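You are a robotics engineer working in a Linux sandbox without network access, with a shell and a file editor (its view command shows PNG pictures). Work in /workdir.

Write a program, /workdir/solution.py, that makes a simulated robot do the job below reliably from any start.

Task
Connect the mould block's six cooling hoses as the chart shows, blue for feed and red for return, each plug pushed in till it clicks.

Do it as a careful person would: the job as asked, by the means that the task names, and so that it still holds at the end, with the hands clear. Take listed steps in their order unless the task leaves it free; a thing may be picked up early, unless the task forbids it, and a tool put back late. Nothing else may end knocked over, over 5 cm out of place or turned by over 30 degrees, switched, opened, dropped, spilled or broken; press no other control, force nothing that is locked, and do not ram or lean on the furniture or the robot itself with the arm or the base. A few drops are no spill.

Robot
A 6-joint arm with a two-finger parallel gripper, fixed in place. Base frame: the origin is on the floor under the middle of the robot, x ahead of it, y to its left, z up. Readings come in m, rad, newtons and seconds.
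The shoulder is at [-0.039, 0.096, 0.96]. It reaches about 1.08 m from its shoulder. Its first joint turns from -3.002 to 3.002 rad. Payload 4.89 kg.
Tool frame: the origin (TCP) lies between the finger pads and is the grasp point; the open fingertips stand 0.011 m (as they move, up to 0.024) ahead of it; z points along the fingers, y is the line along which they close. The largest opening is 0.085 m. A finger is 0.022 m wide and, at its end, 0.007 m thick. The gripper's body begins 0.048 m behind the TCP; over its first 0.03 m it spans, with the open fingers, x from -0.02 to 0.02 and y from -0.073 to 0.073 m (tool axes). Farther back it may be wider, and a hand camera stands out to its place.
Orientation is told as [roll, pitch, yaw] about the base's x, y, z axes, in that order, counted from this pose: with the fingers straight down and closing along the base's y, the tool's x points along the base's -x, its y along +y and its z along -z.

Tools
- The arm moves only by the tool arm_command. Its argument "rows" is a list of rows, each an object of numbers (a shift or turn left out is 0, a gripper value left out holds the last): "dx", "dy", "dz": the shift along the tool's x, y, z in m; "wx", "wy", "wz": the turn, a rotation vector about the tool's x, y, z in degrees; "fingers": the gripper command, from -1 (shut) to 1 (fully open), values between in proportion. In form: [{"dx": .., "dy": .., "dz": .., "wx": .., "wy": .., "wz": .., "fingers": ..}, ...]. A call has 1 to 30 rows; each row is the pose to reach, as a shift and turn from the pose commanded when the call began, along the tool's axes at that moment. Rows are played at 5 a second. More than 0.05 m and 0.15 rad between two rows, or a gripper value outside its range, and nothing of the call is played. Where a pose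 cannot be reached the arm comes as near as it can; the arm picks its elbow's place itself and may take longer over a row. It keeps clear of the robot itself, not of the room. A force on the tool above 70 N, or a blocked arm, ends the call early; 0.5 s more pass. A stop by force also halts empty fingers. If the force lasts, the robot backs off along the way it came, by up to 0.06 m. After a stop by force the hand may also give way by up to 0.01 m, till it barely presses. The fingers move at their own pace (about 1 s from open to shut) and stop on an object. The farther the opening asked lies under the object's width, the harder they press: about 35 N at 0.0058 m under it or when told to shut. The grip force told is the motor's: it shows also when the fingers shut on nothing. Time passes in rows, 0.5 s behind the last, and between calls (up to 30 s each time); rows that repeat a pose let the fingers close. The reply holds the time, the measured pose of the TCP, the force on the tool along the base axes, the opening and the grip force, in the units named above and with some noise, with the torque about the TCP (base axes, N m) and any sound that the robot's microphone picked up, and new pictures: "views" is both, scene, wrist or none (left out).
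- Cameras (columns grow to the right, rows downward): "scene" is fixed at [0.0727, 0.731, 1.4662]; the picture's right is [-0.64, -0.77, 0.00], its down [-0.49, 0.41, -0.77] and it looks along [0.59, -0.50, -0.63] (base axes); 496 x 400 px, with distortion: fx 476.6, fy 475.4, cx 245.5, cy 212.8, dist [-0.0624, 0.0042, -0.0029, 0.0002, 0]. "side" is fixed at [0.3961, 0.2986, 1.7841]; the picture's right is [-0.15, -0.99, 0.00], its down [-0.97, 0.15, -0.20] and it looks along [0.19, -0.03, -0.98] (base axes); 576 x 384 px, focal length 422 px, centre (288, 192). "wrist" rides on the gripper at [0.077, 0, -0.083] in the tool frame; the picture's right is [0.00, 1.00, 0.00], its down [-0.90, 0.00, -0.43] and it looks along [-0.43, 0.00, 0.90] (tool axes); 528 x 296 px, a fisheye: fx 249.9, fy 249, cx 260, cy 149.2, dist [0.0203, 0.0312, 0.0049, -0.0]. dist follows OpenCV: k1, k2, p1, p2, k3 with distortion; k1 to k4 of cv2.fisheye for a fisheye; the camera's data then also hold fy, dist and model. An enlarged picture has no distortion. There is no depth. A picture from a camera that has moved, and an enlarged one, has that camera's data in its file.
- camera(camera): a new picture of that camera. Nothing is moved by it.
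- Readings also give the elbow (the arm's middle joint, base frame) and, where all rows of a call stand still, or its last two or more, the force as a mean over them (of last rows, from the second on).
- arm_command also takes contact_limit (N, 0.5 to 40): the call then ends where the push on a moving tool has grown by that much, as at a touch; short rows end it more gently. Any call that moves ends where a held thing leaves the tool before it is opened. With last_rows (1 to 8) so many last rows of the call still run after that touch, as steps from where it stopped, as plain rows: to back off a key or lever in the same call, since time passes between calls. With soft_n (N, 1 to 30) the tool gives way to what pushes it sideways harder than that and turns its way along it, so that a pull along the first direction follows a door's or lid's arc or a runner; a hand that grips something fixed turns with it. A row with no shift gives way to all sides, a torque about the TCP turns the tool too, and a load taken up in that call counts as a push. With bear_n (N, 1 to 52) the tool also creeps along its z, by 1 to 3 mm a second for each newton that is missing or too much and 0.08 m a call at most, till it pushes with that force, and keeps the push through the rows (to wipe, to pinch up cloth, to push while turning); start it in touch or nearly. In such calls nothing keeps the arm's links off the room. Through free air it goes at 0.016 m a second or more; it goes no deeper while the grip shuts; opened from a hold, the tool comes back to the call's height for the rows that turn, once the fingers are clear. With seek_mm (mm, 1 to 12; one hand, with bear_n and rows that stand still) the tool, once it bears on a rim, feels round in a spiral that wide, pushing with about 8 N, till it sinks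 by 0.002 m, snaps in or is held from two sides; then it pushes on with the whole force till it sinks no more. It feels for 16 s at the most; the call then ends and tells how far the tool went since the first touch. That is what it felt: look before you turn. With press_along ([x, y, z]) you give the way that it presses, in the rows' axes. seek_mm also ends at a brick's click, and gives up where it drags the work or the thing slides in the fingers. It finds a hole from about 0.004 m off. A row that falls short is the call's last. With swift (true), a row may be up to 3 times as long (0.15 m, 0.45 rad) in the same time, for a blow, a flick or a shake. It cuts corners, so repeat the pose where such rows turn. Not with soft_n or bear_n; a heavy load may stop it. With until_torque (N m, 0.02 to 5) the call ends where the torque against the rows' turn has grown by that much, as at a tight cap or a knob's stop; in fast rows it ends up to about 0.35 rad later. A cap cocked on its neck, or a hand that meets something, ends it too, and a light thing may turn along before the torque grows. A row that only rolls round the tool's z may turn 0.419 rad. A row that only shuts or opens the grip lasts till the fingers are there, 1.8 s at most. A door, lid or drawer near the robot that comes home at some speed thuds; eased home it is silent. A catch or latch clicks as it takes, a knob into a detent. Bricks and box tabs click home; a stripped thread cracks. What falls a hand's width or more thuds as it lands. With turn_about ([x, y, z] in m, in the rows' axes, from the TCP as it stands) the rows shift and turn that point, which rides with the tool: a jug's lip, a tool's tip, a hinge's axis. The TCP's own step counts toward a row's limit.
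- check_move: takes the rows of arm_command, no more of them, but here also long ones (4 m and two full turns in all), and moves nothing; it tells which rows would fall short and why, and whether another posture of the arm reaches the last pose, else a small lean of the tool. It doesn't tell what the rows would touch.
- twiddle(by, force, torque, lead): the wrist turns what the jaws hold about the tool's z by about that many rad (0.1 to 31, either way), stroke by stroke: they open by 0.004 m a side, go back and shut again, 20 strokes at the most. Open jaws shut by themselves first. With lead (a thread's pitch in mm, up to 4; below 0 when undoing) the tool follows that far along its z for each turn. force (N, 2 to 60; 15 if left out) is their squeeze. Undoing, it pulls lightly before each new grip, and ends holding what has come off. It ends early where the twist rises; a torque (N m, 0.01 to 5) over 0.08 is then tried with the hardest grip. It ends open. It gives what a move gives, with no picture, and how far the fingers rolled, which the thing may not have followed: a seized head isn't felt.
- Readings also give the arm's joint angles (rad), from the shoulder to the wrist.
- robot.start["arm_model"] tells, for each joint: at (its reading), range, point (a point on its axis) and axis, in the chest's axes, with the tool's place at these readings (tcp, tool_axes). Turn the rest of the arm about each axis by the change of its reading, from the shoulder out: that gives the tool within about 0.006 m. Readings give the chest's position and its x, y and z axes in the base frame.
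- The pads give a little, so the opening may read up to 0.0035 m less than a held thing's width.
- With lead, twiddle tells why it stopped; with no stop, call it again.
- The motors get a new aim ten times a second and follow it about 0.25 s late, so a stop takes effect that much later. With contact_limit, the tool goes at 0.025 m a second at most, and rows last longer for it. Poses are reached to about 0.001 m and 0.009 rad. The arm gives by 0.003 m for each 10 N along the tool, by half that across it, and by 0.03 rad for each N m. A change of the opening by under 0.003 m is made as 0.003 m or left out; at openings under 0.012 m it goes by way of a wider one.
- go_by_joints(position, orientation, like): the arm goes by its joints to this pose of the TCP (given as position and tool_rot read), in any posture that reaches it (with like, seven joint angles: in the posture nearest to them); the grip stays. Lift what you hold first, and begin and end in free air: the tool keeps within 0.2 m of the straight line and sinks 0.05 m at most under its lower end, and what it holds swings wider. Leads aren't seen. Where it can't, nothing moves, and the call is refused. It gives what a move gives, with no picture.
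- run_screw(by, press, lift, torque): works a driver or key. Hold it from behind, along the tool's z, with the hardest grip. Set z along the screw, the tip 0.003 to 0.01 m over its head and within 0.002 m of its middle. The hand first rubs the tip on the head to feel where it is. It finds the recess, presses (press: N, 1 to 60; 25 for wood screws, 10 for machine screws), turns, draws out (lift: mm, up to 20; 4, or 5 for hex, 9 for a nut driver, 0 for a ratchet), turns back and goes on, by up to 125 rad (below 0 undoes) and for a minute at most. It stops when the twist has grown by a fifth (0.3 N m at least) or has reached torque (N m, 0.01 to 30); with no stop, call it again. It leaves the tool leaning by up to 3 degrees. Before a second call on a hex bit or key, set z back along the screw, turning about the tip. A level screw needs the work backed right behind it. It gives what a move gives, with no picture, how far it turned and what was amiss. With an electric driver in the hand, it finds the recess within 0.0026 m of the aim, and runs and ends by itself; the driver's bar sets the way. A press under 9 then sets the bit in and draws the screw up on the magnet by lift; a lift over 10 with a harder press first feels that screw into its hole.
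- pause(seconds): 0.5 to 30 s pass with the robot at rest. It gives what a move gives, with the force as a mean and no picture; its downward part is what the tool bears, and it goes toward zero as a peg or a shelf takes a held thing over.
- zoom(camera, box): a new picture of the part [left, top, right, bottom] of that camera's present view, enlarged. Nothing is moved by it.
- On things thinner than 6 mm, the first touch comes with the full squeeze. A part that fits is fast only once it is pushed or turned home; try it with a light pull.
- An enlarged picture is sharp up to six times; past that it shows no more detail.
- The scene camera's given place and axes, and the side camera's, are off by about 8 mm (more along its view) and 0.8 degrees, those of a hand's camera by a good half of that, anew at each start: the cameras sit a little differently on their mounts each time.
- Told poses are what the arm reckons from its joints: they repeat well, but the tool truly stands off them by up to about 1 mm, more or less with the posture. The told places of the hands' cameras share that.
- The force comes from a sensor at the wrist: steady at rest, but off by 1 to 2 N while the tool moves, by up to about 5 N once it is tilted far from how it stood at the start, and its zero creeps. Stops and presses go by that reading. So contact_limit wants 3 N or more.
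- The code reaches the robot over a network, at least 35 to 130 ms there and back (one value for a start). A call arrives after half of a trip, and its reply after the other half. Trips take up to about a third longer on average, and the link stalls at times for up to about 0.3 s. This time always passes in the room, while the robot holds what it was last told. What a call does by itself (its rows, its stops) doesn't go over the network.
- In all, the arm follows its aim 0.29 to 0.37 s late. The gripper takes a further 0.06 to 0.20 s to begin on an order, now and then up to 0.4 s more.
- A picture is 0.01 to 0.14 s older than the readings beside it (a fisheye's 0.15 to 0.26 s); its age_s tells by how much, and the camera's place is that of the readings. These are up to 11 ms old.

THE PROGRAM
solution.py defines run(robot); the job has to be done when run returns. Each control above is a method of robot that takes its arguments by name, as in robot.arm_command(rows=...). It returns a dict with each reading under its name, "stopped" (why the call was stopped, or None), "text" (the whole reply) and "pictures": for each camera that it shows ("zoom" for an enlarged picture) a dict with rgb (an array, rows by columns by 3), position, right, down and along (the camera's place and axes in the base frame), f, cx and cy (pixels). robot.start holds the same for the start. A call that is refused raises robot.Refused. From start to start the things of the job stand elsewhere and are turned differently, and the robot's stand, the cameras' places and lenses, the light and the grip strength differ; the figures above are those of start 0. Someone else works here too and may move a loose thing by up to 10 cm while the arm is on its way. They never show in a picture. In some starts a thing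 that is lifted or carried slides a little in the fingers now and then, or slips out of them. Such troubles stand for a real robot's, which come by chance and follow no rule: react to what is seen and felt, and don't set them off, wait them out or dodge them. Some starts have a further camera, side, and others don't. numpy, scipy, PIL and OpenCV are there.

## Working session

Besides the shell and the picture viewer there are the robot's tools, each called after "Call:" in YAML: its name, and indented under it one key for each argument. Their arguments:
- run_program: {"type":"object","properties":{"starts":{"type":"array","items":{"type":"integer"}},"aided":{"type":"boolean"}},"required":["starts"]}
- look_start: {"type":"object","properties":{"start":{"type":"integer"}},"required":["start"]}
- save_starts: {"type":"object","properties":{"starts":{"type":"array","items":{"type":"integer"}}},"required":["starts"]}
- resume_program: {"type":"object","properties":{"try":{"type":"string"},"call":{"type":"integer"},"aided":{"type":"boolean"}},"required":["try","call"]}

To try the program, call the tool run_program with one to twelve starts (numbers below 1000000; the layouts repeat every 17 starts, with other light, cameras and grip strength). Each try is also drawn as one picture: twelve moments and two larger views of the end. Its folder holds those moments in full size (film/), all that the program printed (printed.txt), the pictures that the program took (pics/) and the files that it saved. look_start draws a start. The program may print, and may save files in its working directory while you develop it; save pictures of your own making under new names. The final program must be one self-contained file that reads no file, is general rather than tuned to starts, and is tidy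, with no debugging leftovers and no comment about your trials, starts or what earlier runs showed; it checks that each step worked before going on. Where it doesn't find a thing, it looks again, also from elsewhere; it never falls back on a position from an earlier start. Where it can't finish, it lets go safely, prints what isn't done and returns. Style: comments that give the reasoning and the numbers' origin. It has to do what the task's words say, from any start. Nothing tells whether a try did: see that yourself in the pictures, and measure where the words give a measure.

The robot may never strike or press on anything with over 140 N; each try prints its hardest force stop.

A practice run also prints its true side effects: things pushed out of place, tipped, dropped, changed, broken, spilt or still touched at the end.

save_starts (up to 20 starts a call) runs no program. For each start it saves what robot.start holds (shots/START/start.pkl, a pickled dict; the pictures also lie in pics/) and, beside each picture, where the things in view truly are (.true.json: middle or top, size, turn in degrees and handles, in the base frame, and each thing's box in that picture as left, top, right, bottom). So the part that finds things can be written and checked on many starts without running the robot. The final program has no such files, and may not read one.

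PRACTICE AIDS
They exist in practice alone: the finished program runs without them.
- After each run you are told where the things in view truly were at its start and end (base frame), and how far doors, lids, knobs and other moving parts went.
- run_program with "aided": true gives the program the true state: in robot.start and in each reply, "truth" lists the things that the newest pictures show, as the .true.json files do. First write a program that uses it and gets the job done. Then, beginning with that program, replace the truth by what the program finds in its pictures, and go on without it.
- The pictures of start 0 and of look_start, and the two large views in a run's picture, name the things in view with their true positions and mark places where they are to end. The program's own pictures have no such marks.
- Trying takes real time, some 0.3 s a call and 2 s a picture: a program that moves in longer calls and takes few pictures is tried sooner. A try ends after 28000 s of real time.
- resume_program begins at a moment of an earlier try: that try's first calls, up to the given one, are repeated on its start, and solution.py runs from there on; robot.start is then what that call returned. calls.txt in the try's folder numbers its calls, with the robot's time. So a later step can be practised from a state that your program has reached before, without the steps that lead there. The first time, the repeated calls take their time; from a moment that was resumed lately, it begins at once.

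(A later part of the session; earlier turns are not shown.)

```bash
cd /workdir && cat src/c_rig.py src/d_hoses.py | head -c 29500
```

```text
# ---------------------------------------------------------------- block, manifolds and sockets

def manifold_pairs(view):
    """Likely places of the (feed, return) manifolds: thick blue and red patches ROW_SPAN apart."""
    z = BENCH_GUESS + 0.7 * PART_HEIGHT
    found = {}
    for colour in ("blue", "red"):
        mask = cv2.morphologyEx((view.tint(colour) > 0.6).astype(np.uint8), cv2.MORPH_CLOSE, disc(2))
        count, labels, stats, _ = cv2.connectedComponentsWithStats(cv2.morphologyEx(mask, cv2.MORPH_OPEN, disc(6)))
        found[colour] = []
        for i in range(1, count):
            uv = np.argwhere(labels == i)[:, ::-1].mean(0)
            if view.rays(uv)[2] < -0.1:
                place = view.on_level(uv, z)
                area = stats[i, cv2.CC_STAT_AREA] / view.pixels_per_metre(place) ** 2
                if 0.002 < area < 0.025 and np.linalg.norm(place[:2]) < 1.1:
                    found[colour].append(place)
    pairs = []
    for feed, back in itertools.product(found["blue"], found["red"]):
        ahead = left_of(back - feed)         # the feed is on the left, seen from the front
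        miss = abs(np.linalg.norm(back - feed) - ROW_SPAN)
        distance = ahead @ (feed + back) / 2
        if miss < 0.06 and ahead[0] > 0.7:   # the chart has such patches too, but stands behind
            pairs.append((miss + 0.5 * distance, feed, back))
    return [pair[1:] for pair in sorted(pairs, key=lambda pair: pair[0])]


def dark_spots(view):
    """Centres and long diameters (pixels) of filled dark ellipses: the mouths of empty sockets."""
    value = view.rgb.max(2)
    dark = value < 0.62 * cv2.medianBlur(value, min(int(0.1 * view.f), 200) | 1).astype(np.float32)
    count, labels, stats, _ = cv2.connectedComponentsWithStats(dark.astype(np.uint8))
    spots = []
    for i in np.nonzero((stats[:, cv2.CC_STAT_AREA] > 25) & (stats[:, cv2.CC_STAT_AREA] < 3000))[0]:
        uv = np.argwhere(labels == i)[:, ::-1]
        short, long = 4 * np.sqrt(np.maximum(np.linalg.eigvalsh(np.cov(uv.T)), 1e-6))
        if len(uv) > 0.95 * math.pi * short * long / 4 and short > 0.35 * long and view.shows(uv, 1).all():
            spots.append([*uv.mean(0), long])
    return np.array(spots).reshape(-1, 3)


def socket_row(view, part):
    """The part's sockets from left to right, if the view shows them all; their spacing gives the range."""
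    names, colour = PARTS[part][:2]
    spots = dark_spots(view)
    spots = spots[view.rays(spots[:, :2])[:, 2] < -0.15]
    places = view.on_level(spots[:, :2], BENCH_GUESS + SOCKET_HEIGHT)
    best = (0.003, None)
    for first, last in itertools.permutations(range(len(spots)), 2):
        span = places[last] - places[first]
        scale = PITCH * (len(names) - 1) / np.linalg.norm(span)
        if not 0.6 < scale < 1.6 or left_of(span) @ view.axes[2] < 0.2:
            continue
        misses, picked = cKDTree(places).query(np.linspace(places[first], places[last], len(names)))
        row = view.origin + (places[picked] - view.origin) * scale
        bores = spots[picked, 2] / view.pixels_per_metre(row)
        beside = view.project(row + 0.3 * PITCH * unit(span))
        tints = {c: np.median(sample(view.tint(c), beside)) for c in ("blue", "red")}
        seen = max(tints, key=tints.get) if max(tints.values()) > 0.6 else "grey"
        if seen == colour and np.all(abs(bores / BORE - 1) < 0.4) and misses.max() < best[0]:
            best = (misses.max(), row)
    return best[1]


class Rig:
    """Block and manifolds: where each socket is and which way it leads in."""

    def __init__(self, middles, headings):
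        self.middles, self.headings = dict(zip(PARTS, middles)), dict(zip(PARTS, headings))
        self.sockets, self.inward = {}, {}
        for part, (names, *_) in PARTS.items():
            inward = level(self.headings[part])
            for k, name in enumerate(names):
                self.sockets[name] = self.middles[part] + left_of(inward) * PITCH * ((len(names) - 1) / 2 - k)
                self.inward[name] = inward
        self.middle = self.middles["block"]
        self.bench = self.middle[2] - SOCKET_HEIGHT
        self.ahead = left_of(self.middles["return"] - self.middles["feed"])
        self.left = left_of(self.ahead)
        self.heading = heading_of(self.ahead)

    def corners(self, part):
        half, depth = PARTS[part][2:]
        inward = level(self.headings[part])
        foot = self.middles[part] - SOCKET_HEIGHT * UP
        return np.array([foot + i * half * left_of(inward) + j * depth * inward + k * PART_HEIGHT * UP
                         for i, j, k in itertools.product((-1, 1), (0, 1), (0, 1))])

    def gap(self, points):
        """Distance of points from the nearest of the three parts."""
        gaps = []
        for part, (_, _, half, depth) in PARTS.items():
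            inward = level(self.headings[part])
            centre = self.middles[part] + inward * depth / 2 + (PART_HEIGHT / 2 - SOCKET_HEIGHT) * UP
            out = abs((points - centre) @ np.array([inward, left_of(inward), UP]).T) - [depth / 2, half, PART_HEIGHT / 2]
            gaps.append(np.linalg.norm(np.maximum(out, 0), axis=-1) + np.minimum(out.max(-1), 0))
        return np.min(gaps, axis=0)


def adjust(pictures, rows):
    """Fit the parts' places and the hand camera's mounting error to the sockets in all pictures."""
    def rig_of(x):
        return Rig([np.r_[x[7 + 3 * i:9 + 3 * i], x[6]] for i in range(3)], x[9::3])

    x = np.r_[np.zeros(6), np.mean([row[:, 2].mean() for row in rows]),
              np.concatenate([[*row.mean(0)[:2], heading_of(left_of(row[-1] - row[0]))] for row in rows])]
    spots = [dark_spots(View(picture))[:, :2] for picture in pictures]
    for reach in (0.011, 0.003):             # a socket's label is 20 mm over it
        sockets = np.array(list(rig_of(x).sockets.values()))
        matches = []
        for picture, seen in zip(pictures, spots):
            if len(seen):
                view = View(picture, x[:6])
                misses, nearest = cKDTree(seen).query(view.project(sockets))
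                good = misses < reach * view.pixels_per_metre(sockets)
                matches.append((picture, good, seen[nearest[good]]))

        def errors(x):
            sockets = np.array(list(rig_of(x).sockets.values()))
            pixels = [(View(picture, x[:6]).project(sockets[good]) - uv).ravel() for picture, good, uv in matches]
            # In units of their spread: 0.4 px, and the told 4 mm and 0.008 rad of the mount.
            return np.concatenate([np.concatenate(pixels) / 0.4, x[:3] / 0.004, x[3:6] / 0.008])

        fit = least_squares(errors, x, loss="soft_l1", x_scale=0.001)
        x = fit.x
    if sum(good.sum() for _, good, _ in matches) < 24 or np.median(abs(fit.fun)) > 2:
        raise Failed("the sockets don't fit together in the pictures")
    return rig_of(x), x[:6]


def rough_places(arm):
    """Guesses at the manifolds' places: from the fixed cameras, then from a sweep with the hand's."""
    pictures = arm.robot.start["pictures"]
    for name in pictures:
        yield from manifold_pairs(View(pictures[name]))[:1]
    for heading in (0.0, 0.5, -0.5, 1.0, -1.0):
        target = 0.95 * level(heading) + BENCH_GUESS * UP
        yield from manifold_pairs(arm.look(target, 0.7, WIDE_BOX, heading, 0.45))[:2]


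def survey(arm):
    """Find the twelve sockets. The views differ in turn, lean and roll, which also calibrates the camera."""
    from_both_sides = [(-0.4, 0.55, 0.0, 0.27), (0.4, 0.55, 0.0, 0.27)]
    rolled = [(0.0, 0.3, -0.6, 0.29), (0.0, 0.85, 0.0, 0.27), (0.0, 0.3, 0.6, 0.29)]
    further = [(0.0, 0.5, 0.0, 0.36), (0.2, 0.35, 0.0, 0.32)]
    for feed, back in rough_places(arm):
        ahead = left_of(back - feed)
        pictures, rows = [], []
        for part, share in zip(PARTS, (0.0, 0.5, 1.0)):
            target = feed + share * (back - feed) - 0.02 * ahead - 0.01 * UP
            stations = rolled if part == "block" else from_both_sides
            found = []
            for k, (turn, lean, roll, distance) in enumerate(stations + further):
                if k >= len(stations) and found:
                    break
                view = arm.look(target, distance, FACE_BOX, heading_of(ahead) + turn, lean, spin=roll)
                pictures.append(view.picture)
                row = socket_row(view, part)
                if row is not None:
                    found.append(row)
                    target = row.mean(0)
            if not found:
                break
            rows.append(np.mean(found, axis=0))
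        else:
            rig, arm.trim = adjust(pictures, rows)
            return rig, [View(picture, arm.trim) for picture in pictures]
    raise Failed("the block and its manifolds weren't found")


# ---------------------------------------------------------------- the chart

def glyphs(ink):
    """Cut a line of text (ink 0 to 1) into its letters and digits, at one size; hyphens drop out."""
    lines = np.nonzero((ink > 0.5).any(1))[0]
    if len(lines) < 8:
        return []
    ink = ink[lines[0]:lines[-1] + 1]
    height = np.linspace(0, 1, len(ink))
    inked = (ink[(height < 0.42) | (height > 0.82)] > 0.5).any(0)       # a hyphen lies between
    cuts = [cut for cut, in ndimage.find_objects(ndimage.label(inked)[0]) if cut.stop - cut.start > 0.25 * len(ink)]
    shapes = [cv2.GaussianBlur(cv2.resize(ink[:, cut], (20, 24), interpolation=cv2.INTER_AREA), (0, 0), 1) for cut in cuts]
    return [unit((shape - shape.mean()).ravel()) for shape in shapes]


def socket_label(rig, views, name):
    """The letter or digit printed over a socket, from each view that shows it: a finger may spoil some."""
    middle, samples = rig.sockets[name] + 0.023 * UP, []
    for view in views:
        if view.shows(view.project(middle), 25):
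            green = view.rgb[..., 1].astype(np.float32)
            patch = view.flat(green, middle, -left_of(rig.inward[name]), -UP, (0.032, 0.03), 0.0005)
            contrast = abs(patch - np.median(patch))
            found = glyphs(np.clip(contrast / (np.percentile(contrast, 93) + 1), 0, 1))
            if len(found) == 1:
                samples += found
    return samples


def chart_links(rig, view, labels):
    """Read the chart's line of pairs ("1-B"), matching its signs to the labels on the parts."""
    def flat(image):                         # the chart stands behind the block and leans back by about 25 degrees
        return view.flat(image, rig.middle + 0.14 * rig.ahead + 0.10 * UP, -rig.left, -unit(UP + 0.5 * rig.ahead),
                         (0.6, 0.3), 0.0005)

    light = flat(view.rgb.min(2).astype(np.float32))
    paper = cv2.morphologyEx(light, cv2.MORPH_CLOSE, np.ones((21, 21), np.uint8))
    dark = 1 - light / (paper + 1)
    dark /= np.maximum(cv2.dilate(dark, np.ones((31, 31), np.uint8)), 0.4)
    ink = {c: dark * cv2.dilate(np.uint8(flat(view.tint(c)) > 0.15), disc(4)) for c in ("blue", "red")}
    _, _, stats, _ = cv2.connectedComponentsWithStats((np.maximum(*ink.values()) > 0.5).astype(np.uint8))
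    x, y, w, h, area = stats[1:].T.astype(float)
    signs = np.c_[x + w / 2, y + h / 2, h][(h > 20) & (h < 70) & (w > 0.4 * h) & (w < 2.6 * h) & (area > 0.25 * w * h)]
    line = signs[:0]
    for a, b in itertools.combinations(signs, 2):
        if abs(b[0] - a[0]) > 5 * abs(b[1] - a[1]):
            off = signs[:, 1] - a[1] - (signs[:, 0] - a[0]) * (b[1] - a[1]) / (b[0] - a[0])
            line = max(line, signs[(abs(off) < 0.2 * a[2]) & (abs(signs[:, 2] / a[2] - 1) < 0.2)], key=len)
    if len(line) < 6:
        return None
    columns = np.arange(line[:, 0].min() - 1.3 * line[0, 2], line[:, 0].max() + 1.3 * line[0, 2])
    middles, heights = (np.polyval(np.polyfit(line[:, 0], line[:, k], 1), columns) for k in (1, 2))
    rows = middles + np.linspace(-0.62, 0.62, 50)[:, None] * heights
    colours = {name: colour for names, colour, *_ in PARTS.values() for name in names}
    best = (0.7, None)                       # right signs match by 0.85 and more
    for slant in np.linspace(-0.15, 0.15, 7):
        strip = np.stack([columns + slant * (rows - middles), rows], -1)
        read = [(colour, shape) for colour in ink for shape in glyphs(sample(ink[colour], strip))]
        if len(read) == len(labels):
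            likeness = np.array([[max((shape @ sign for sign in label), default=0) for label in labels.values()]
                                 for _, shape in read])
            which, names = linear_sum_assignment(likeness, maximize=True)
            links = [Link(read[k][0], *(list(labels)[n] for n in sorted(names[k:k + 2]))) for k in range(0, len(read), 2)]
            sensible = all({colours[link.left], colours[link.right]} == {link.colour, "grey"} for link in links)
            if sensible and likeness[which, names].min() > best[0]:
                best = (likeness[which, names].min(), links)
    note('chart', best[0])  #D
    return best[1]


def read_chart(arm, rig, views):
    for side, distance, lean in ((0.0, 0.38, 0.75), (0.04, 0.44, 0.7), (-0.04, 0.36, 0.6), (0.0, 0.5, 0.6)):
        target = rig.middle + 0.14 * rig.ahead + 0.11 * UP + side * rig.left
        views = views + [arm.look(target, distance, FACE_BOX, rig.heading, lean)]
        links = chart_links(rig, views[-1], {name: socket_label(rig, views, name) for name in rig.sockets})
        if links:
            return links
    raise Failed("the chart couldn't be read")


# ---------------------------------------------------------------- plugs

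def axis_of(heading, dip):
    """The way a plug points; a positive dip has its nose down."""
    return np.stack(np.broadcast_arrays(np.cos(dip) * np.cos(heading), np.cos(dip) * np.sin(heading), -np.sin(dip)), -1)


class Plug:
    def __init__(self, colour, centre, axis, score=1.0):
        self.colour, self.centre, self.axis, self.score = colour, centre, axis, score
        self.socket = None                   # the socket that its nose is in
        self.proud = 0.0                     # the gap there between sleeve and face
        self.mate = None                     # the plug at the hose's other end
        self.hose = self.at(FERRULE_END)[None]           # its hose's middle line, from the ferrule on

    def at(self, along):
        return self.centre + np.multiply.outer(along, self.axis)

    @property
    def heading(self):
        return heading_of(self.axis)

    @property
    def dip(self):
        return -math.asin(self.axis[2])

    @property
    def tethered(self):
        return bool(self.mate and self.mate.socket)

    def join(self, mate, hose):
        self.mate, self.hose, mate.mate, mate.hose = mate, hose, self, hose[::-1]

    def balls(self):
        """The plug as a row of balls: (x, y, z, radius)."""
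        along = np.array([-0.019, -0.009, -0.003, 0.003, 0.009, 0.018, 0.025])
        return np.c_[self.at(along), [FERRULE_R] + [SLEEVE_R] * 4 + [NOSE_R] * 2]


def ring(alongs, radius, degrees):
    """Points on a plug as (along, sideways, toward the camera); 0 degrees faces the camera."""
    return np.array([(t, radius * math.sin(math.radians(d)), radius * math.cos(math.radians(d)))
                     for t in alongs for d in degrees])


def on_plug(view, centres, axes, points):
    """Where those points are in the picture, for many poses of the plug at once."""
    sideways = unit(np.cross(axes, view.origin - centres))
    frames = np.stack([axes, sideways, np.cross(sideways, axes)], -2)
    return view.project(centres[:, None] + points @ frames)


SLEEVE_SPOTS = ring((-0.01, -0.003, 0.003, 0.01), SLEEVE_R, (-50, 0, 50))
FERRULE_SPOTS = ring((-0.016, -0.0205), FERRULE_R, (-35, 0, 35))
NOSE_SPOTS = ring((0.019, 0.023, 0.027), NOSE_R, (0,))
HOSE_SPOTS = ring((-0.028, -0.032, -0.036), HOSE_R, (0,))


def edges(alongs, radius, degrees, lengthwise=0):
    """Points of an outline, each with a way across it: outward and, on a rim, along the plug."""
    outward = ring([lengthwise] * len(alongs), 1.0, degrees)
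    return np.stack([ring(alongs, radius, degrees), unit(outward)], 1)


def outline(facing):
    """A plug's outline from afar. Of a front rim, the near half shows from behind (1), the far half from ahead (-1)."""
    arc = np.array([-40, -20, 0, 20, 40])
    return np.vstack([edges(np.linspace(-0.011, 0.011, 6), SLEEVE_R, (-90, 90)),
                      edges((-0.0175, -0.0195, -0.0215), FERRULE_R, (-90, 90)),
                      edges((0.019, 0.022, 0.025), NOSE_R, (-90, 90)),
                      edges([-SLEEVE_HALF], FERRULE_R, arc, 9), edges([FERRULE_END], HOSE_R, arc, 9),
                      edges([SLEEVE_HALF - 0.0002], facing * (SLEEVE_R - 0.0002), (-55, *arc, 55), 9),
                      edges([NOSE_TIP], facing * TIP_R, (-30, 0, 30), 9)])


OUTLINES = {facing: outline(facing) for facing in (1, -1)}
SEATED_OUTLINE = OUTLINES[1][OUTLINES[1][:, 0, 0] < 0.012]
# A held plug is seen close up from behind: its flanks lie in the pads' shade, but both back faces show.
ARC, BACK = np.arange(-70, 71, 14), np.r_[-128:-85:8, 88:131:8]
HELD_OUTLINE = np.vstack([edges([NOSE_TIP], TIP_R, ARC[1:-1], 1), edges((0.023, 0.025), NOSE_R, (-87, 87)),
                          edges([SLEEVE_HALF - 0.0001], SLEEVE_R - 0.0001, ARC, 1),
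                          edges([-SLEEVE_HALF], FERRULE_R, ARC, 1), edges([FERRULE_END], HOSE_R, ARC, 1),
                          edges([0.0007 - SLEEVE_HALF], SLEEVE_R, BACK, -0.5),
                          edges((-0.015, -0.018, -0.021), FERRULE_R, (-86, 86))])


def colour_match(views, colour, centres, axes, nose=0.2):
    """0 to 1: how far sleeve, ferrule, nose and hose have their colours where these poses put them."""
    total, seen = 0.0, 0.0
    for view in views:
        def share(tint, spots):
            return sample(view.tint(tint), on_plug(view, centres, axes, spots)).mean(1)
        sleeve, ferrule = share(colour, SLEEVE_SPOTS), share("metal", FERRULE_SPOTS)
        match = sleeve * ((0.75 - nose) * np.sqrt(ferrule) + 0.25 * ferrule * share(colour, HOSE_SPOTS)
                          + nose * share("metal", NOSE_SPOTS))
        shown = view.shows(view.project(centres), 10)
        total, seen = total + match * shown, seen + shown
    return total / np.maximum(seen, min(2, len(views)))


def edge_match(views, centres, axes, pixels=1.0, shape=None):
    """0 to 1: how far the outlines of these poses lie on edges in the pictures."""
    total = 0.0
    for view in views:
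        step = pixels / view.pixels_per_metre(centres[0])
        facing = 1 if axes[0] @ (centres[0] - view.origin) > 0 else -1
        points, across = np.moveaxis(OUTLINES[facing] if shape is None else shape, 1, 0)
        inner, outer = (sample(view.contrast, on_plug(view, centres, axes, points + k * step * across)) for k in (-1, 1))
        jump = np.linalg.norm(inner - outer, axis=-1)
        total = total + (jump / (jump + 0.25)).mean(1)
    return total / len(views)


def sleeve_seen(views, plug):
    """How much of its sleeve has the plug's colour, in the views that show the place."""
    shares = [sample(view.tint(plug.colour), on_plug(view, plug.centre[None], plug.axis[None], SLEEVE_SPOTS)).mean()
              for view in views if view.shows(view.project(plug.centre), 10)]
    return np.mean(shares) if shares else 0.0


def lies_there(rig, views, plug):
    """Whether a free plug is real. Crossing hoses can pass for one, but seem thinner, or to float in the air."""
    floating = max(plug.centre[2] - rig.bench - SLEEVE_R - 2 * HOSE_R, 0)
    return sleeve_seen(views, plug) - 5 * floating > 0.77 and rig.gap(plug.balls()[:, :3]).min() > -0.004


def fit_plug(views, plug, floor, spread=0.002, nose=0.2):
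    """The plug's pose that best fits the pictures, near a first guess, and not sunk into the floor."""
    def poses(x):
        return x[:, :3], axis_of(x[:, 3], x[:, 4])

    def score(x):
        centres, axes = poses(x)
        lowest = np.minimum(centres[:, 2] - SLEEVE_R - SLEEVE_HALF * abs(axes[:, 2]),
                            centres[:, 2] - NOSE_R + NOSE_TIP * axes[:, 2])
        return (0.3 * colour_match(views, plug.colour, centres, axes, nose) + edge_match(views, centres, axes)
                - 30 * np.maximum(floor - 0.001 - lowest, 0))

    views = [view for view in views if view.shows(view.project(plug.centre), 10)] or views
    x = climb(score, [*plug.centre, plug.heading, plug.dip], spread * np.array([1, 1, 1.5, 50, 60]), rounds=10)
    centres, axes = poses(x[None])
    return Plug(plug.colour, centres[0], axes[0], colour_match(views, plug.colour, centres, axes, nose)[0])


def brass_spots(rig, views):
    """Points before the rig at which at least two views show brass: ferrules and noses."""
    step, size = 0.0025, (1.1, 0.44)
    middle = rig.middle - (size[1] / 2 - 0.02) * rig.ahead - SOCKET_HEIGHT * UP
    heights = np.arange(0.008, 0.085, 0.005)
    blurred = [cv2.GaussianBlur(view.tint("brass"), (0, 0), 2) for view in views]
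    shares = np.array([[view.flat(image, middle + z * UP, rig.left, rig.ahead, size, step) for z in heights]
                       for view, image in zip(views, blurred)])
    volume = shares.mean(0) * (np.sort(shares, 0)[-2] > 0.4)
    z, row, column = np.nonzero((volume > 0) & (volume == ndimage.maximum_filter(volume, (7, 5, 5))))
    spots = (middle + heights[z, None] * UP + (column[:, None] * step - size[0] / 2) * rig.left
             + (row[:, None] * step - size[1] / 2) * rig.ahead)
    return spots[np.argsort(-volume[z, row, column])[:90]]


def plug_in(rig, views, name):
    """The plug in a socket, or None. It can only be further in or out, or tilted a little about the mouth."""
    def poses(x):
        axes = axis_of(heading_of(rig.inward[name]) + x[:, 1], x[:, 2])
        return rig.sockets[name] - (SLEEVE_HALF + x[:, :1]) * axes, axes

    def score(x):
        return (0.3 * colour_match(views, colour, *poses(x), nose=0) + edge_match(views, *poses(x), shape=SEATED_OUTLINE)
                - 0.5 * (x[:, 1:] ** 2).sum(1))

    views = [view for view in views if view.shows(view.project(rig.sockets[name] - 0.02 * rig.inward[name]), 10)]
    if len(views) < 2:
        return None
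    tries = np.array([(proud, 0, dip) for proud in np.arange(0, 0.014, 0.002) for dip in (0, -0.1)])
    matches = {colour: colour_match(views, colour, *poses(tries), nose=0) for colour in ("blue", "red")}
    colour = max(matches, key=lambda c: matches[c].max())
    if matches[colour].max() < 0.35:
        return None
    x = climb(score, tries[matches[colour].argmax()], [0.002, 0.04, 0.04])
    centres, axes = poses(x[None])
    plug = Plug(colour, centres[0], axes[0], colour_match(views, colour, centres, axes, nose=0)[0])
    plug.socket, plug.proud = name, x[0]
    return plug if plug.score > 0.5 else None


def find_plugs(rig, views):
    """Every plug in the pictures: those in sockets, then those that lie free."""
    plugs = [plug for plug in (plug_in(rig, views, name) for name in rig.sockets) if plug]

    def known(centre, reach):
        return any(np.linalg.norm(centre - plug.centre) < reach for plug in plugs)

    turns = axis_of(*np.mgrid[0:2 * math.pi:0.17, -0.2:1.0:0.2].reshape(2, -1))
    axes, guesses = np.vstack([turns, turns]), []
    for spot in brass_spots(rig, views):
        centres = np.vstack([spot + 0.018 * turns, spot - 0.022 * turns])    # taken as a ferrule, as a nose
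        free = (rig.gap(centres) > 0.005) & (centres[:, 2] > rig.bench + 0.004)
        for colour in ("blue", "red"):
            match = colour_match(views, colour, centres, axes) * free
            guesses.append(Plug(colour, centres[match.argmax()], axes[match.argmax()], match.max()))
    for guess in sorted(guesses, key=lambda guess: -guess.score):
        if guess.score > 0.35 and not known(guess.centre, 0.012):
            plug = fit_plug(views, guess, rig.bench)
            # Both ends are brass, so try it the other way round as well.
            plug = max(plug, fit_plug(views, Plug(plug.colour, plug.centre, -plug.axis), rig.bench, 0.001), key=lambda p: p.score)
            print('  guess', guess.colour, guess.centre, round(guess.score, 2), '->', plug.centre, round(plug.heading, 2), round(plug.dip, 2), round(plug.score, 2), round(edge_match(views, plug.centre[None], plug.axis[None])[0], 2)) if VERBOSE else 0  #D
            if plug.score > 0.45 and lies_there(rig, views, plug) and not known(plug.centre, 0.014):
                plugs.append(plug)
    return plugs
VERBOSE = False  #D


# ---------------------------------------------------------------- hoses

STEP = 0.005                                 # between the points of a traced hose
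HIDDEN = 0.45                                # the credit for a point at which a hose might be, unseen


def hose_map(rig, view, colour):
    """Per pixel, 1 on a hose's middle line, 0 on the bare bench, and no number behind the fingers.

    The middle is one radius from an edge, which also holds where two hoses lie side by side.
    """
    radius = HOSE_R * view.pixels_per_metre(view.on_level(view.size / 2, rig.bench + 0.015))
    fine = cv2.resize(view.tint(colour), None, fx=3, fy=3, interpolation=cv2.INTER_LINEAR) > 0.5
    depth = cv2.distanceTransform(fine.astype(np.uint8), cv2.DIST_L2, 5)[1::3, 1::3] / 3
    credit = np.maximum(1 - abs(depth - radius) / radius, HIDDEN * np.minimum(depth / radius, 1))
    other = np.maximum(view.tint("red" if colour == "blue" else "blue"), view.tint("brass"))
    credit = np.maximum(credit, HIDDEN * cv2.erode(other, disc(1))).astype(np.float32)
    for part, (_, paint, *_) in PARTS.items():
        if paint == colour:
            cv2.fillConvexPoly(credit, cv2.convexHull(np.int32(view.project(rig.corners(part)))), HIDDEN)
    return np.where(view.clear > 0.5, credit, np.float32(np.nan))


def traces(rig, views, maps, plug, length):
    """The likeliest courses of so much of a plug's hose, and the misfit summed along each."""
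    swerves = np.mgrid[-0.3:0.31:0.15, -0.2:0.21:0.2].reshape(2, -1).T      # a hose bends by 17 mm radius at most
    paths, costs = plug.at(FERRULE_END)[None, None], np.zeros((1, 1))
    ways = np.array([[plug.heading + math.pi, -plug.dip]])
    for _ in range(round(length / STEP)):
        tried = (ways[:, None] + swerves).reshape(-1, 2)
        parent = np.repeat(np.arange(len(ways)), len(swerves))
        points = paths[parent, -1] + STEP * axis_of(*tried.T)
        credits = np.array([sample(image, view.project(points), np.nan) for view, image in zip(views, maps)])
        credit = HIDDEN + np.nansum(credits - HIDDEN, 0) / np.maximum(np.isfinite(credits).sum(0), 2)
        cost = (costs[parent, -1] + 1 - credit + np.tile(swerves**2 @ [1.5, 1.5], len(ways))
                + 200 * np.maximum(rig.bench + HOSE_R - 0.001 - points[:, 2], 0))
        order = np.argsort(cost)[:1500]
        cells = np.floor(np.c_[points[order] / [0.002, 0.002, 0.004], tried[order] / 0.25]).astype(np.int64)
        keep = order[np.sort(np.unique(cells @ 1000 ** np.arange(5), return_index=True)[1])[:350]]
        paths = np.concatenate([paths[parent[keep]], points[keep, None]], 1)
        costs, ways = np.c_[costs[parent[keep]], cost[keep]], tried[keep]
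    return paths, costs


def join(first, second):
    """The best whole hose made of two half traces that meet head on: (misfit per point, course)."""
    best = (1.0, None)
    for i, j in ((-1, -1), (-2, -2), (-3, -3), (-4, -4), (-1, -2), (-2, -3), (-3, -4)):
        gaps = cdist(first[0][:, i], second[0][:, j])
        kinks = cdist(first[0][:, i] - first[0][:, i - 1], second[0][:, j - 1] - second[0][:, j]) / STEP
        count = first[0].shape[1] + second[0].shape[1] + i + j
        misfit = (first[1][:, i, None] + second[1][:, j] + (gaps / 0.003) ** 2 + 3 * kinks**2
                  + ((count * STEP - HOSE_LENGTH) / 0.012) ** 2) / count
        a, b = np.unravel_index(misfit.argmin(), misfit.shape)
        if misfit[a, b] < best[0]:
            best = (misfit[a, b], np.vstack([first[0][a, :i], second[0][b, j::-1]]))
    return best


def pair_up(rig, views, plugs, colour, believed):
    """Trace the hoses of these plugs of one colour. Gives the plugs, each with its mate where that is found.

    Where hoses run side by side the pictures allow two readings; then the pairs of places in believed decide.
    """
    maps = [hose_map(rig, view, colour) for view in views]
    halves = [traces(rig, views, maps, plug, HOSE_LENGTH / 2 + 2 * STEP) for plug in plugs]
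    hoses = {pair: join(halves[pair[0]], halves[pair[1]]) for pair in itertools.combinations(range(len(plugs)), 2)}
    hoses = {pair: hose for pair, hose in hoses.items() if hose[0] < 0.55}
    note('  hoses', {k: (round(float(v[0]), 2), len(v[1])) for k, v in hoses.items()}) if VERBOSE else 0  #D

    def known(pair):
        return any(cdist([plugs[k].centre for k in pair], ends).min(0).max() < 0.015 for ends in believed)

    def worth(pairs):                        # two hoses can't run along one line
        shared = sum((cdist(hoses[a][1], hoses[b][1]).min(1) < HOSE_R).mean() for a, b in itertools.combinations(pairs, 2))
        return sum(0.6 - hoses[pair][0] + 0.15 * known(pair) for pair in pairs) - shared

    choices = [pairs for count in range(4) for pairs in itertools.combinations(hoses, count)
               if len({end for pair in pairs for end in pair}) == 2 * count]
    for plug, (paths, _) in zip(plugs, halves):
        plug.hose = paths[0]
    for a, b in max(ch
```

```bash
cd /workdir && cat src/c_rig.py src/d_hoses.py | tail -c +29400
```

```text
]
    for plug, (paths, _) in zip(plugs, halves):
        plug.hose = paths[0]
    for a, b in max(choices, key=worth):
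        plugs[a].join(plugs[b], hoses[a, b][1])

    # A plug that is half hidden is missed, or fitted the wrong way round, but its hose leads to it.
    for plug in sorted(plugs, key=lambda plug: -plug.score):
        if plug.mate or plug.score < 0.6 or plug not in plugs:
            continue
        paths, costs = traces(rig, views, maps, plug, HOSE_LENGTH - 3 * STEP)
        axes = unit(paths[:, -1] - paths[:, -3])
        centres = paths[:, -1] + (3 * STEP - FERRULE_END) * axes
        misfits = costs[:, -1] / costs.shape[1] - 0.2 * colour_match(views, colour, centres, axes)
        best = misfits.argmin()
        mate = fit_plug(views, Plug(colour, centres[best], axes[best]), rig.bench, 0.003)
        there = [other for other in plugs if np.linalg.norm(other.centre - mate.centre) < 0.015]
        note('  follow', plug.centre, round(misfits[best], 2), mate.centre, round(mate.score, 2), len(there)) if VERBOSE else 0  #D
        in_view = sum(view.shows(view.project(mate.centre), 10) for view in views) >= 2
        taken = any(other.mate or other.socket or other is plug for other in there)
        if misfits[best] < 0.4 and in_view and lies_there(rig, views, mate) and not taken:
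            plug.join(mate, np.vstack([paths[best], np.linspace(paths[best, -1], mate.at(FERRULE_END), 4)[1:]]))
            plugs = [other for other in plugs if other not in there] + [mate]
    return plugs


def find_hoses(rig, views, believed):
    plugs = find_plugs(rig, views)
    return [plug for colour in ("blue", "red")
            for plug in pair_up(rig, views, [p for p in plugs if p.colour == colour], colour, believed)]
```

```bash
cd /workdir && cat src/e_hand.py
```

```text
# ---------------------------------------------------------------- where to take hold

LEAN = 0.26                      # fingers leaning forward on a plug keep the hand's body off the faces
GRIP_ALONG = -0.004              # a little behind the sleeve's middle, so that the sleeve is home before they touch
TIP_GAP = 0.001                  # left under the finger tips
BITE = 0.0055                    # how far the tips reach past a plug's axis where the bench allows
MOST_TURN = 2.2                  # of the hand to either side; over this bench the last joint ends at about 2.4
SQUEEZE = -0.002                 # the least room at which a hold is still tried

# room is the hand's least clearance; cost counts the want of it, and other drawbacks, in metres too.
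Hold = namedtuple("Hold", "cost room pose opening")


def hand_on(axis, lean, roll=0.0):
    return Rotation.from_rotvec(roll * axis).as_matrix() @ hand(heading_of(axis), lean + math.asin(axis[2]))


def backed(pose, distance):
    return pose[0] - distance * pose[1][:, 2], pose[1]


def hand_boxes(opening):
    """The hand as boxes (low and high corners, tool frame), measured in the scene camera's pictures."""
    half, tip = opening / 2, tip_reach(opening)
    steps = [(0.011, 0.011, half + 0.008, 0.0), (0.011, 0.011, half + 0.013, 0.01),                  # fingers
             (0.014, 0.014, half + 0.024, 0.037), (0.014, 0.014, half + 0.032, 0.044),               # links
             (0.018, 0.018, half + 0.036, 0.052), (0.018, 0.018, half + 0.046, 0.065),               # knuckles
             (0.02, 0.02, 0.07, 0.072), (0.057, 0.045, 0.045, 0.1), (0.0, 0.108, 0.02, 0.095)]       # palm, body, camera
    return np.array([[(-front, -side, -0.3), (back, side, tip - up)] for front, back, side, up in steps])


def hand_room(rig, pose, opening, balls=np.zeros((0, 4))):
    """The least distance from the hand, and the space between its fingers, to the rig and to these balls."""
    boxes = hand_boxes(opening)
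    inside = ((balls[:, :3] - pose[0]) @ pose[1])[:, None]
    out = np.maximum(boxes[:, 0] - inside, inside - boxes[:, 1])
    gaps = (np.linalg.norm(np.maximum(out, 0), axis=-1) + np.minimum(out.max(-1), 0)).min(1) - balls[:, 3]
    shares = np.array([(i, j, 1) for i in (0, 0.5, 1) for j in (0, 0.25, 0.5, 0.75, 1)])
    soles = boxes[:, None, 0] + shares * (boxes[:, 1] - boxes[:, 0])[:, None]
    return min(gaps.min(initial=1.0), rig.gap(pose[0] + soles @ pose[1].T).min())


def obstacles(rig, plugs):
    """Plugs and hoses as balls, each less what it gives way by: loose plugs roll aside, hoses in the air bend."""
    balls = [np.zeros((0, 4))]
    for plug in plugs:
        balls.append(plug.balls() - [0, 0, 0, 0 if plug.socket else 0.002])
        give = np.clip(0.2 * (plug.hose[:, 2] - rig.bench - 0.015), 0, 0.005)
        balls.append(np.c_[plug.hose, HOSE_R - give])
    return np.vstack(balls)


def without(balls, course):
    """The balls near a stretch of hose or plug, but not those of that stretch itself."""
    apart = cdist(balls[:, :3], course).min(1)
    return balls[(apart > 0.003) & (apart < 0.15)]


# Ways to come down on a round thing: (slack of the opening, shift aside, roll). Where one side is tight,
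# that side's finger goes close by the thing and the knuckle over it is tipped away.
WAYS = [(0.012, 0, 0), (0.007, 0, 0)] + [(0.007, side * 0.0015, side * roll) for side in (1, -1) for roll in (0, 0.09, 0.18)]


def hold_at(arm, rig, point, axis, radius, lean, balls, ways=WAYS):
    """The best of these ways to take a round thing there."""
    holds = []
    for slack, aside, roll in ways:
        opening, axes = 2 * radius + slack, hand_on(axis, lean, roll)
        place = point - axes @ [0, arm.jaws_middle + aside, tip_reach(2 * radius) - BITE]
        lowest = place[2] + axes[2, 2] * tip_reach(2 * radius) - abs(axes[2, :2]) @ [0.011, opening / 2 + 0.007]
        raised = max(0.0, rig.bench + TIP_GAP - lowest)
        pose = place + raised * UP, axes
        room = min(hand_room(rig, pose, opening, balls), arm.spare(pose), arm.spare(backed(pose, 0.055)),
                   0.1 * (MOST_TURN - abs(heading_of(axis))), 0.1 * (0.9 - math.acos(-axes[2, 2])))
        cost = max(0.004 - room, 0) + 0.05 * (0.012 - slack) + 0.3 * abs(aside) + 0.006 * abs(roll) + 2 * max(raised - 0.003, 0)
        holds.append(Hold(cost, room, pose, opening))
    return min(holds, key=lambda hold: hold.cost)


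def hand_at(rig, name, lean, roll):
    """The hand's pose with a plug home in this socket."""
    axes = hand_on(rig.inward[name], lean, roll)
    return seated(rig, name).at(GRIP_ALONG) - (tip_reach(2 * SLEEVE_R) - BITE) * axes[:, 2], axes


@functools.cache
def roll_at(rig, name):
    """The least roll about a socket's axis that keeps the knuckles off the next part, which may stand further out."""
    return max(np.linspace(-0.3, 0.3, 7),
               key=lambda roll: hand_room(rig, hand_at(rig, name, LEAN - 0.04, roll), 2 * SLEEVE_R + 0.008) - 0.004 * abs(roll))


def sleeve_hold(arm, rig, plugs, plug, socket):
    """The best way to take a plug by its sleeve, at a lean with which the hand then gets to the socket."""
    balls = without(obstacles(rig, plugs), np.vstack([plug.at(np.arange(-0.024, 0.03, 0.002)), plug.hose[:5]]))
    ways = [(slack, 0, roll_at(rig, socket)) for slack in (0.012, 0.007)] if plug.socket else WAYS
    holds = []
    for lean in (LEAN, 0.12, 0.36):
        home = hand_at(rig, socket, lean, roll_at(rig, socket))
        short = 0.3 * max(0.012 - arm.spare(home), 0) + 2 * max(0.004 - hand_room(rig, home, 2 * SLEEVE_R), 0)
        for along in GRIP_ALONG + np.array([0, -0.004, -0.008, 0.003, 0.008])[:3 if plug.socket else None]:
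            hold = hold_at(arm, rig, plug.at(along), plug.axis, SLEEVE_R, lean, balls, ways)
            # Held ahead of its middle, a plug needs a second grip to go home.
            awkward = 0.15 * abs(along - GRIP_ALONG) + 0.003 * (along > 0) + 0.005 * abs(lean - LEAN) + short
            holds.append(hold._replace(cost=hold.cost + awkward))
    return min(holds, key=lambda hold: hold.cost)


def hose_hold(arm, rig, plugs, plug, avoid):
    """The best hold on a plug's hose, and that piece of hose (told like a plug)."""
    balls, holds = obstacles(rig, plugs), []
    loose, fixed = ([], []) if plug.tethered else crossings(plug, plugs)
    # A hose that is in at one end has to be held on its free leg, for that to be turned aside.
    for k in range(6, round(0.42 * HOSE_LENGTH / STEP) if plug.tethered else len(plug.hose) - 6):
        axis = unit(plug.hose[k - 4] - plug.hose[k + 4])
        # A traced height is good to 3 mm, so reach that much deeper where the hose is off the bench.
        point = np.r_[plug.hose[k, :2], max(plug.hose[k, 2] - 0.003, rig.bench + HOSE_R)]
        piece = Plug(plug.colour, point, axis if axis @ rig.ahead > 0 else -axis)
        hold = hold_at(arm, rig, point, piece.axis, HOSE_R, piece.dip + 0.05, without(balls, plug.hose[k - 5:k + 6]), WAYS[:1])
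        bent = np.linalg.norm(plug.hose[k - 3] + plug.hose[k + 3] - 2 * plug.hose[k])
        drag = 0.02 * threaded(loose, k * STEP) + 0.1 * threaded(fixed, k * STEP)
        overhang = min(k, len(plug.hose) - k) * STEP             # the more of it, the less sure how the plug will lie
        cost = max(0.008 - hold.room, 0) + 0.4 * bent + 0.03 * overhang + 0.005 * abs(piece.dip) + drag + avoid(point)
        holds.append((cost, hold, piece))
    return min(holds, key=lambda entry: entry[0])[1:]


def room_at(arm, rig, centre, axis, balls):
    """The room for the ordinary hold, if a plug lay there."""
    return hold_at(arm, rig, centre + GRIP_ALONG * axis, axis, SLEEVE_R, LEAN, balls, WAYS[1:2]).room


# ---------------------------------------------------------------- where things will come to lie

def seated(rig, name):
    plug = Plug("", rig.sockets[name] - SLEEVE_HALF * rig.inward[name], rig.inward[name])
    plug.socket, plug.hose = name, plug.at(np.arange(FERRULE_END, -0.08, -STEP))
    return plug


def arch(rig, link):
    """The two plugs of a hose as it will lie when connected: half an ellipse that sags by 18 mm."""
    left, right = seated(rig, link.left), seated(rig, link.right)
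    span, turn = right.hose[0] - left.hose[0], np.linspace(0, math.pi, 70)[:, None]
    bulge = 0.45 * math.sqrt(max(HOSE_LENGTH**2 - span @ span, 0)) * rig.ahead + 0.018 * UP
    left.join(right, left.hose[0] + span * (1 - np.cos(turn)) / 2 - bulge * np.sin(turn))
    return [left, right]


def landing(arm, rig, plugs, name, side):
    """How far to one side (1: left) of a socket the hose's free plug had best come to lie, and the room there.

    The hose springs back to its U, so the plug slides up to the face, turning outward the further it is
    set aside. Friction keeps it up to 0.11 m away.
    """
    balls = obstacles(rig, plugs + [seated(rig, name)])
    spreads = np.arange(0.03, 0.121, 0.005)
    foot = rig.sockets[name] + (SLEEVE_R - SOCKET_HEIGHT) * UP
    rooms = [room_at(arm, rig, foot + side * spread * rig.left - (0.032 + 0.8 * max(spread - 0.085, 0)) * rig.ahead,
                     level(rig.heading + side * 8 * (spread - 0.048)), balls) for spread in spreads]
    likely = np.convolve(np.minimum(rooms, 0.015), [0.15, 0.2, 0.3, 0.2, 0.15], "valid")       # it lands 10 mm off or so
    best = (likely - 0.02 * abs(spreads[2:-2] - 0.08)).argmax()
    return side * spreads[2 + best], likely[best]


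def bends_left(plug):
    """Whether the hose, seen from behind the plug, comes round on its left."""
    steps = np.diff(plug.hose, axis=0)
    return np.cross(steps[:-1], steps[1:])[:, 2].sum() < 0


def crossings(plug, plugs):
    """How far along this plug's hose others lie across it: loose ones, and those that are plugged in."""
    def heights(hose):                       # a hose is stiff, so one that lies on another is raised for 50 mm around
        return ndimage.gaussian_filter1d(hose[:, 2], 4)

    loose, fixed = [], []
    for k, other in enumerate(plugs):
        if other not in (plug, plug.mate) and other.mate not in plugs[:k]:
            apart = cdist(plug.hose[:, :2], other.hose[:, :2])
            labels, count = ndimage.label(apart < STEP, np.ones((3, 3)))
            for mine, theirs in ndimage.minimum_position(apart, labels, range(1, count + 1)):
                if heights(other.hose)[theirs] > heights(plug.hose)[mine]:
                    (fixed if other.socket or other.tethered else loose).append(mine * STEP)
    return loose, fixed


def threaded(crossed, held=0.0):
    """How much of a hose has to pass under those crossings, if it is lifted so far from its first plug."""
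    return max((place if place < held else HOSE_LENGTH - place for place in crossed), default=0.0)


def snared(plug, plugs):
    """Whether the hose's bend would hook onto a connected hose, if it were lifted by this plug."""
    return threaded(crossings(plug, plugs)[1]) > HOSE_LENGTH / 2


def outlook(arm, rig, hoses, links):
    """The least want of room in store for these loose hoses, if one is taken after each of the links is made."""
    if not hoses or len(links) < 2:
        return 0.0
    wants = []
    for count in range(1, min(len(hoses), len(links) - 1) + 1):
        arches = [plug for link in links[:count] for plug in arch(rig, link)]
        balls = obstacles(rig, arches)
        wants.append([min(0.012 if snared(plug, arches) else np.clip(0.008 - room_at(arm, rig, plug.centre, plug.axis, balls), 0, 0.012)
                          for plug in hose) for hose in hoses])
    return np.array(wants)[linear_sum_assignment(wants)].sum()


def on_bench(rig, points):
    """Whether these points are within the part of the bench that the hoses are laid out on."""
    out, along = (rig.middle - points) @ rig.ahead, (points - rig.middle) @ rig.left
    return bool(np.all((out < 0.29) & (abs(along) < 0.33) & (rig.gap(points) > 0.008)))


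def free_place(arm, rig, others, plug, piece, middle):
    """Where to set down a held piece of a hose, so that this plug of it lies free, and in sight of a look at middle."""
    if plug.tethered:
        # The U of a hose that is in at one end stays open at a right angle, once its free leg lies on the bench.
        side, origin, body = 1 if bends_left(plug.mate) else -1, rig.sockets[plug.mate.socket], plug.hose[:24]
        spots = [(side * aside, out, side * turn) for aside, out, turn in
                 ((0.175, 0.16, 1.35), (0.15, 0.19, 1.57), (0.125, 0.215, 1.75), (0.1, 0.235, 1.9))]
        creeps = (0, 0.015, 0.03)            # let go, it creeps back toward the faces
    else:
        origin, body, creeps = middle, plug.hose, (0,)
        spots = itertools.product(np.arange(-0.21, 0.22, 0.03), np.arange(0.1, 0.27, 0.025), np.linspace(-1.5, 1.5, 5))
    balls, places = obstacles(rig, others), []
    nearest = cKDTree(balls[:, :2])
    for aside, out, heading in spots:
        turn = wrap(rig.heading + heading - plug.heading)
        spin, centre = Rotation.from_rotvec(turn * UP).as_matrix(), origin + aside * rig.left - out * rig.ahead
        laid = centre + (np.vstack([piece.centre, plug.at(NOSE_TIP), body]) - plug.centre) @ spin.T
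        laid[:, 2], centre[2] = rig.bench + (SLEEVE_R if piece is plug else HOSE_R), rig.bench + SLEEVE_R
        room = min(room_at(arm, rig, centre + creep * rig.ahead, level(rig.heading + heading), balls) for creep in creeps)
        crowded = (nearest.query(laid[:, :2])[0] < 0.02).mean()
        unseen = max(abs((laid - middle) @ rig.left).max() - 0.2, 0)
        cost = (max(0.015 - room, 0) + 0.03 * crowded + 0.2 * unseen + 0.015 * np.linalg.norm(centre - plug.centre)
                + (not on_bench(rig, laid)) + (abs(piece.heading + turn) > MOST_TURN))
        places.append((cost, Plug(plug.colour, laid[0], level(piece.heading + turn))))
    note('place', *[(round(c * 1000, 1), (p.centre - piece.centre) * 1000, round(p.heading - piece.heading, 2)) for c, p in sorted(places, key=lambda e: e[0])[:1]])  #D
    return min(places, key=lambda entry: entry[0])[1]


# ---------------------------------------------------------------- a plug in the fingers

class Grip:
    """How a plug sits in the fingers: its middle and axis in the tool frame."""

    def __init__(self, plug, pose):
        self.colour = plug.colour
        self.centre, self.axis = (plug.centre - pose[0]) @ pose[1], plug.axis @ pose[1]

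    @property
    def lean(self):
        return math.atan2(self.axis[2], -self.axis[0])

    def plug(self, pose):
        return Plug(self.colour, pose[0] + pose[1] @ self.centre, pose[1] @ self.axis)

    def pose(self, centre, axis, roll=0.0):
        """The hand's pose that puts the plug there."""
        axes = hand_on(axis, self.lean, roll)
        return centre - axes @ self.centre, axes

    def measured(self, view, pose, mouth=None):
        """The grip as the picture shows it, or None if no plug is seen there. The pads keep it centred and square."""
        # Before a face of its own colour, which the brass mirrors, a plug's front is faint: so compare
        # ratios, and paint out the socket's mouth, whose rim would pass for the nose.
        hole = np.zeros(view.rgb.shape[:2], np.uint8)
        if mouth is not None:
            cv2.circle(hole, np.int32(view.project(mouth)), round((BORE / 2 + 0.002) * view.pixels_per_metre(mouth)), 1, -1)
        painted = cv2.inpaint(view.rgb, hole, 3, cv2.INPAINT_TELEA).astype(np.float32)
        view.contrast = 0.6 * np.log(cv2.GaussianBlur(painted, (0, 0), 1.0) + 12)

        def poses(x):
            axes = np.stack([-np.cos(x[:, 3]), x[:, 4], np.sin(x[:, 3])], -1)
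            return pose[0] + x[:, :3] @ pose[1].T, unit(axes) @ pose[1].T

        def score(x, pixels):                # beyond a lean of 0.45 the sleeve hides the nose
            return (edge_match([view], *poses(x), pixels, HELD_OUTLINE) - np.maximum(x[:, 3] - 0.45, 0)
                    + 0.04 * pixels * colour_match([view], self.colour, *poses(x), nose=0))

        fits = []
        for spread in (0.5, 1.0, 2.0, 3.0):  # the wider searches find a plug that has slid
            x = np.array([self.centre[0], 0, self.centre[2], self.lean, 0])
            for pixels, scale in ((5, spread), (2.5, 0.4), (1.5, 0.2)):
                steps = np.array([0.002, 0.0007, 0.002, 0.06, 0.01]) * [scale, min(scale, 1), scale, scale, min(scale, 1)]
                x = climb(lambda x: score(x, pixels), x, steps, rounds=10, count=320)
            fits.append((score(x[None], 1.5)[0], x))
        match, x = max(fits, key=lambda fit: fit[0])
        centres, axes = poses(x[None])
        note('held', x, round(match, 2), np.round([f[0] for f in fits], 2))  #D
        return Grip(Plug(self.colour, centres[0], axes[0]), pose) if match > 0.33 else None


def seen_mouth(rig, view, name):
    """A socket's mouth as a close picture shows it: where a circle of its bore is darker within than without."""
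    across = np.array([left_of(rig.inward[name]), UP])
    turns = np.linspace(0, 2 * math.pi, 48, endpoint=False)
    circle = np.c_[np.cos(turns), np.sin(turns)] @ across
    light = np.log(cv2.GaussianBlur(view.rgb.min(2).astype(np.float32), (0, 0), 0.8) + 8)
    shifts = np.mgrid[-0.005:0.005:0.00015, -0.005:0.005:0.00015].reshape(2, -1).T @ across
    inner, outer = (sample(light, view.project(rig.sockets[name] + shifts[:, None] + (BORE / 2 + k * 0.0003) * circle))
                    for k in (-1, 1))
    match = np.clip(outer - inner, -1, 1).mean(1)
    note('mouth', name, shifts[match.argmax()] * 1000, round(match.max(), 2))  #D
    return rig.sockets[name] + shifts[match.argmax()] if match.max() > 0.3 else None
```

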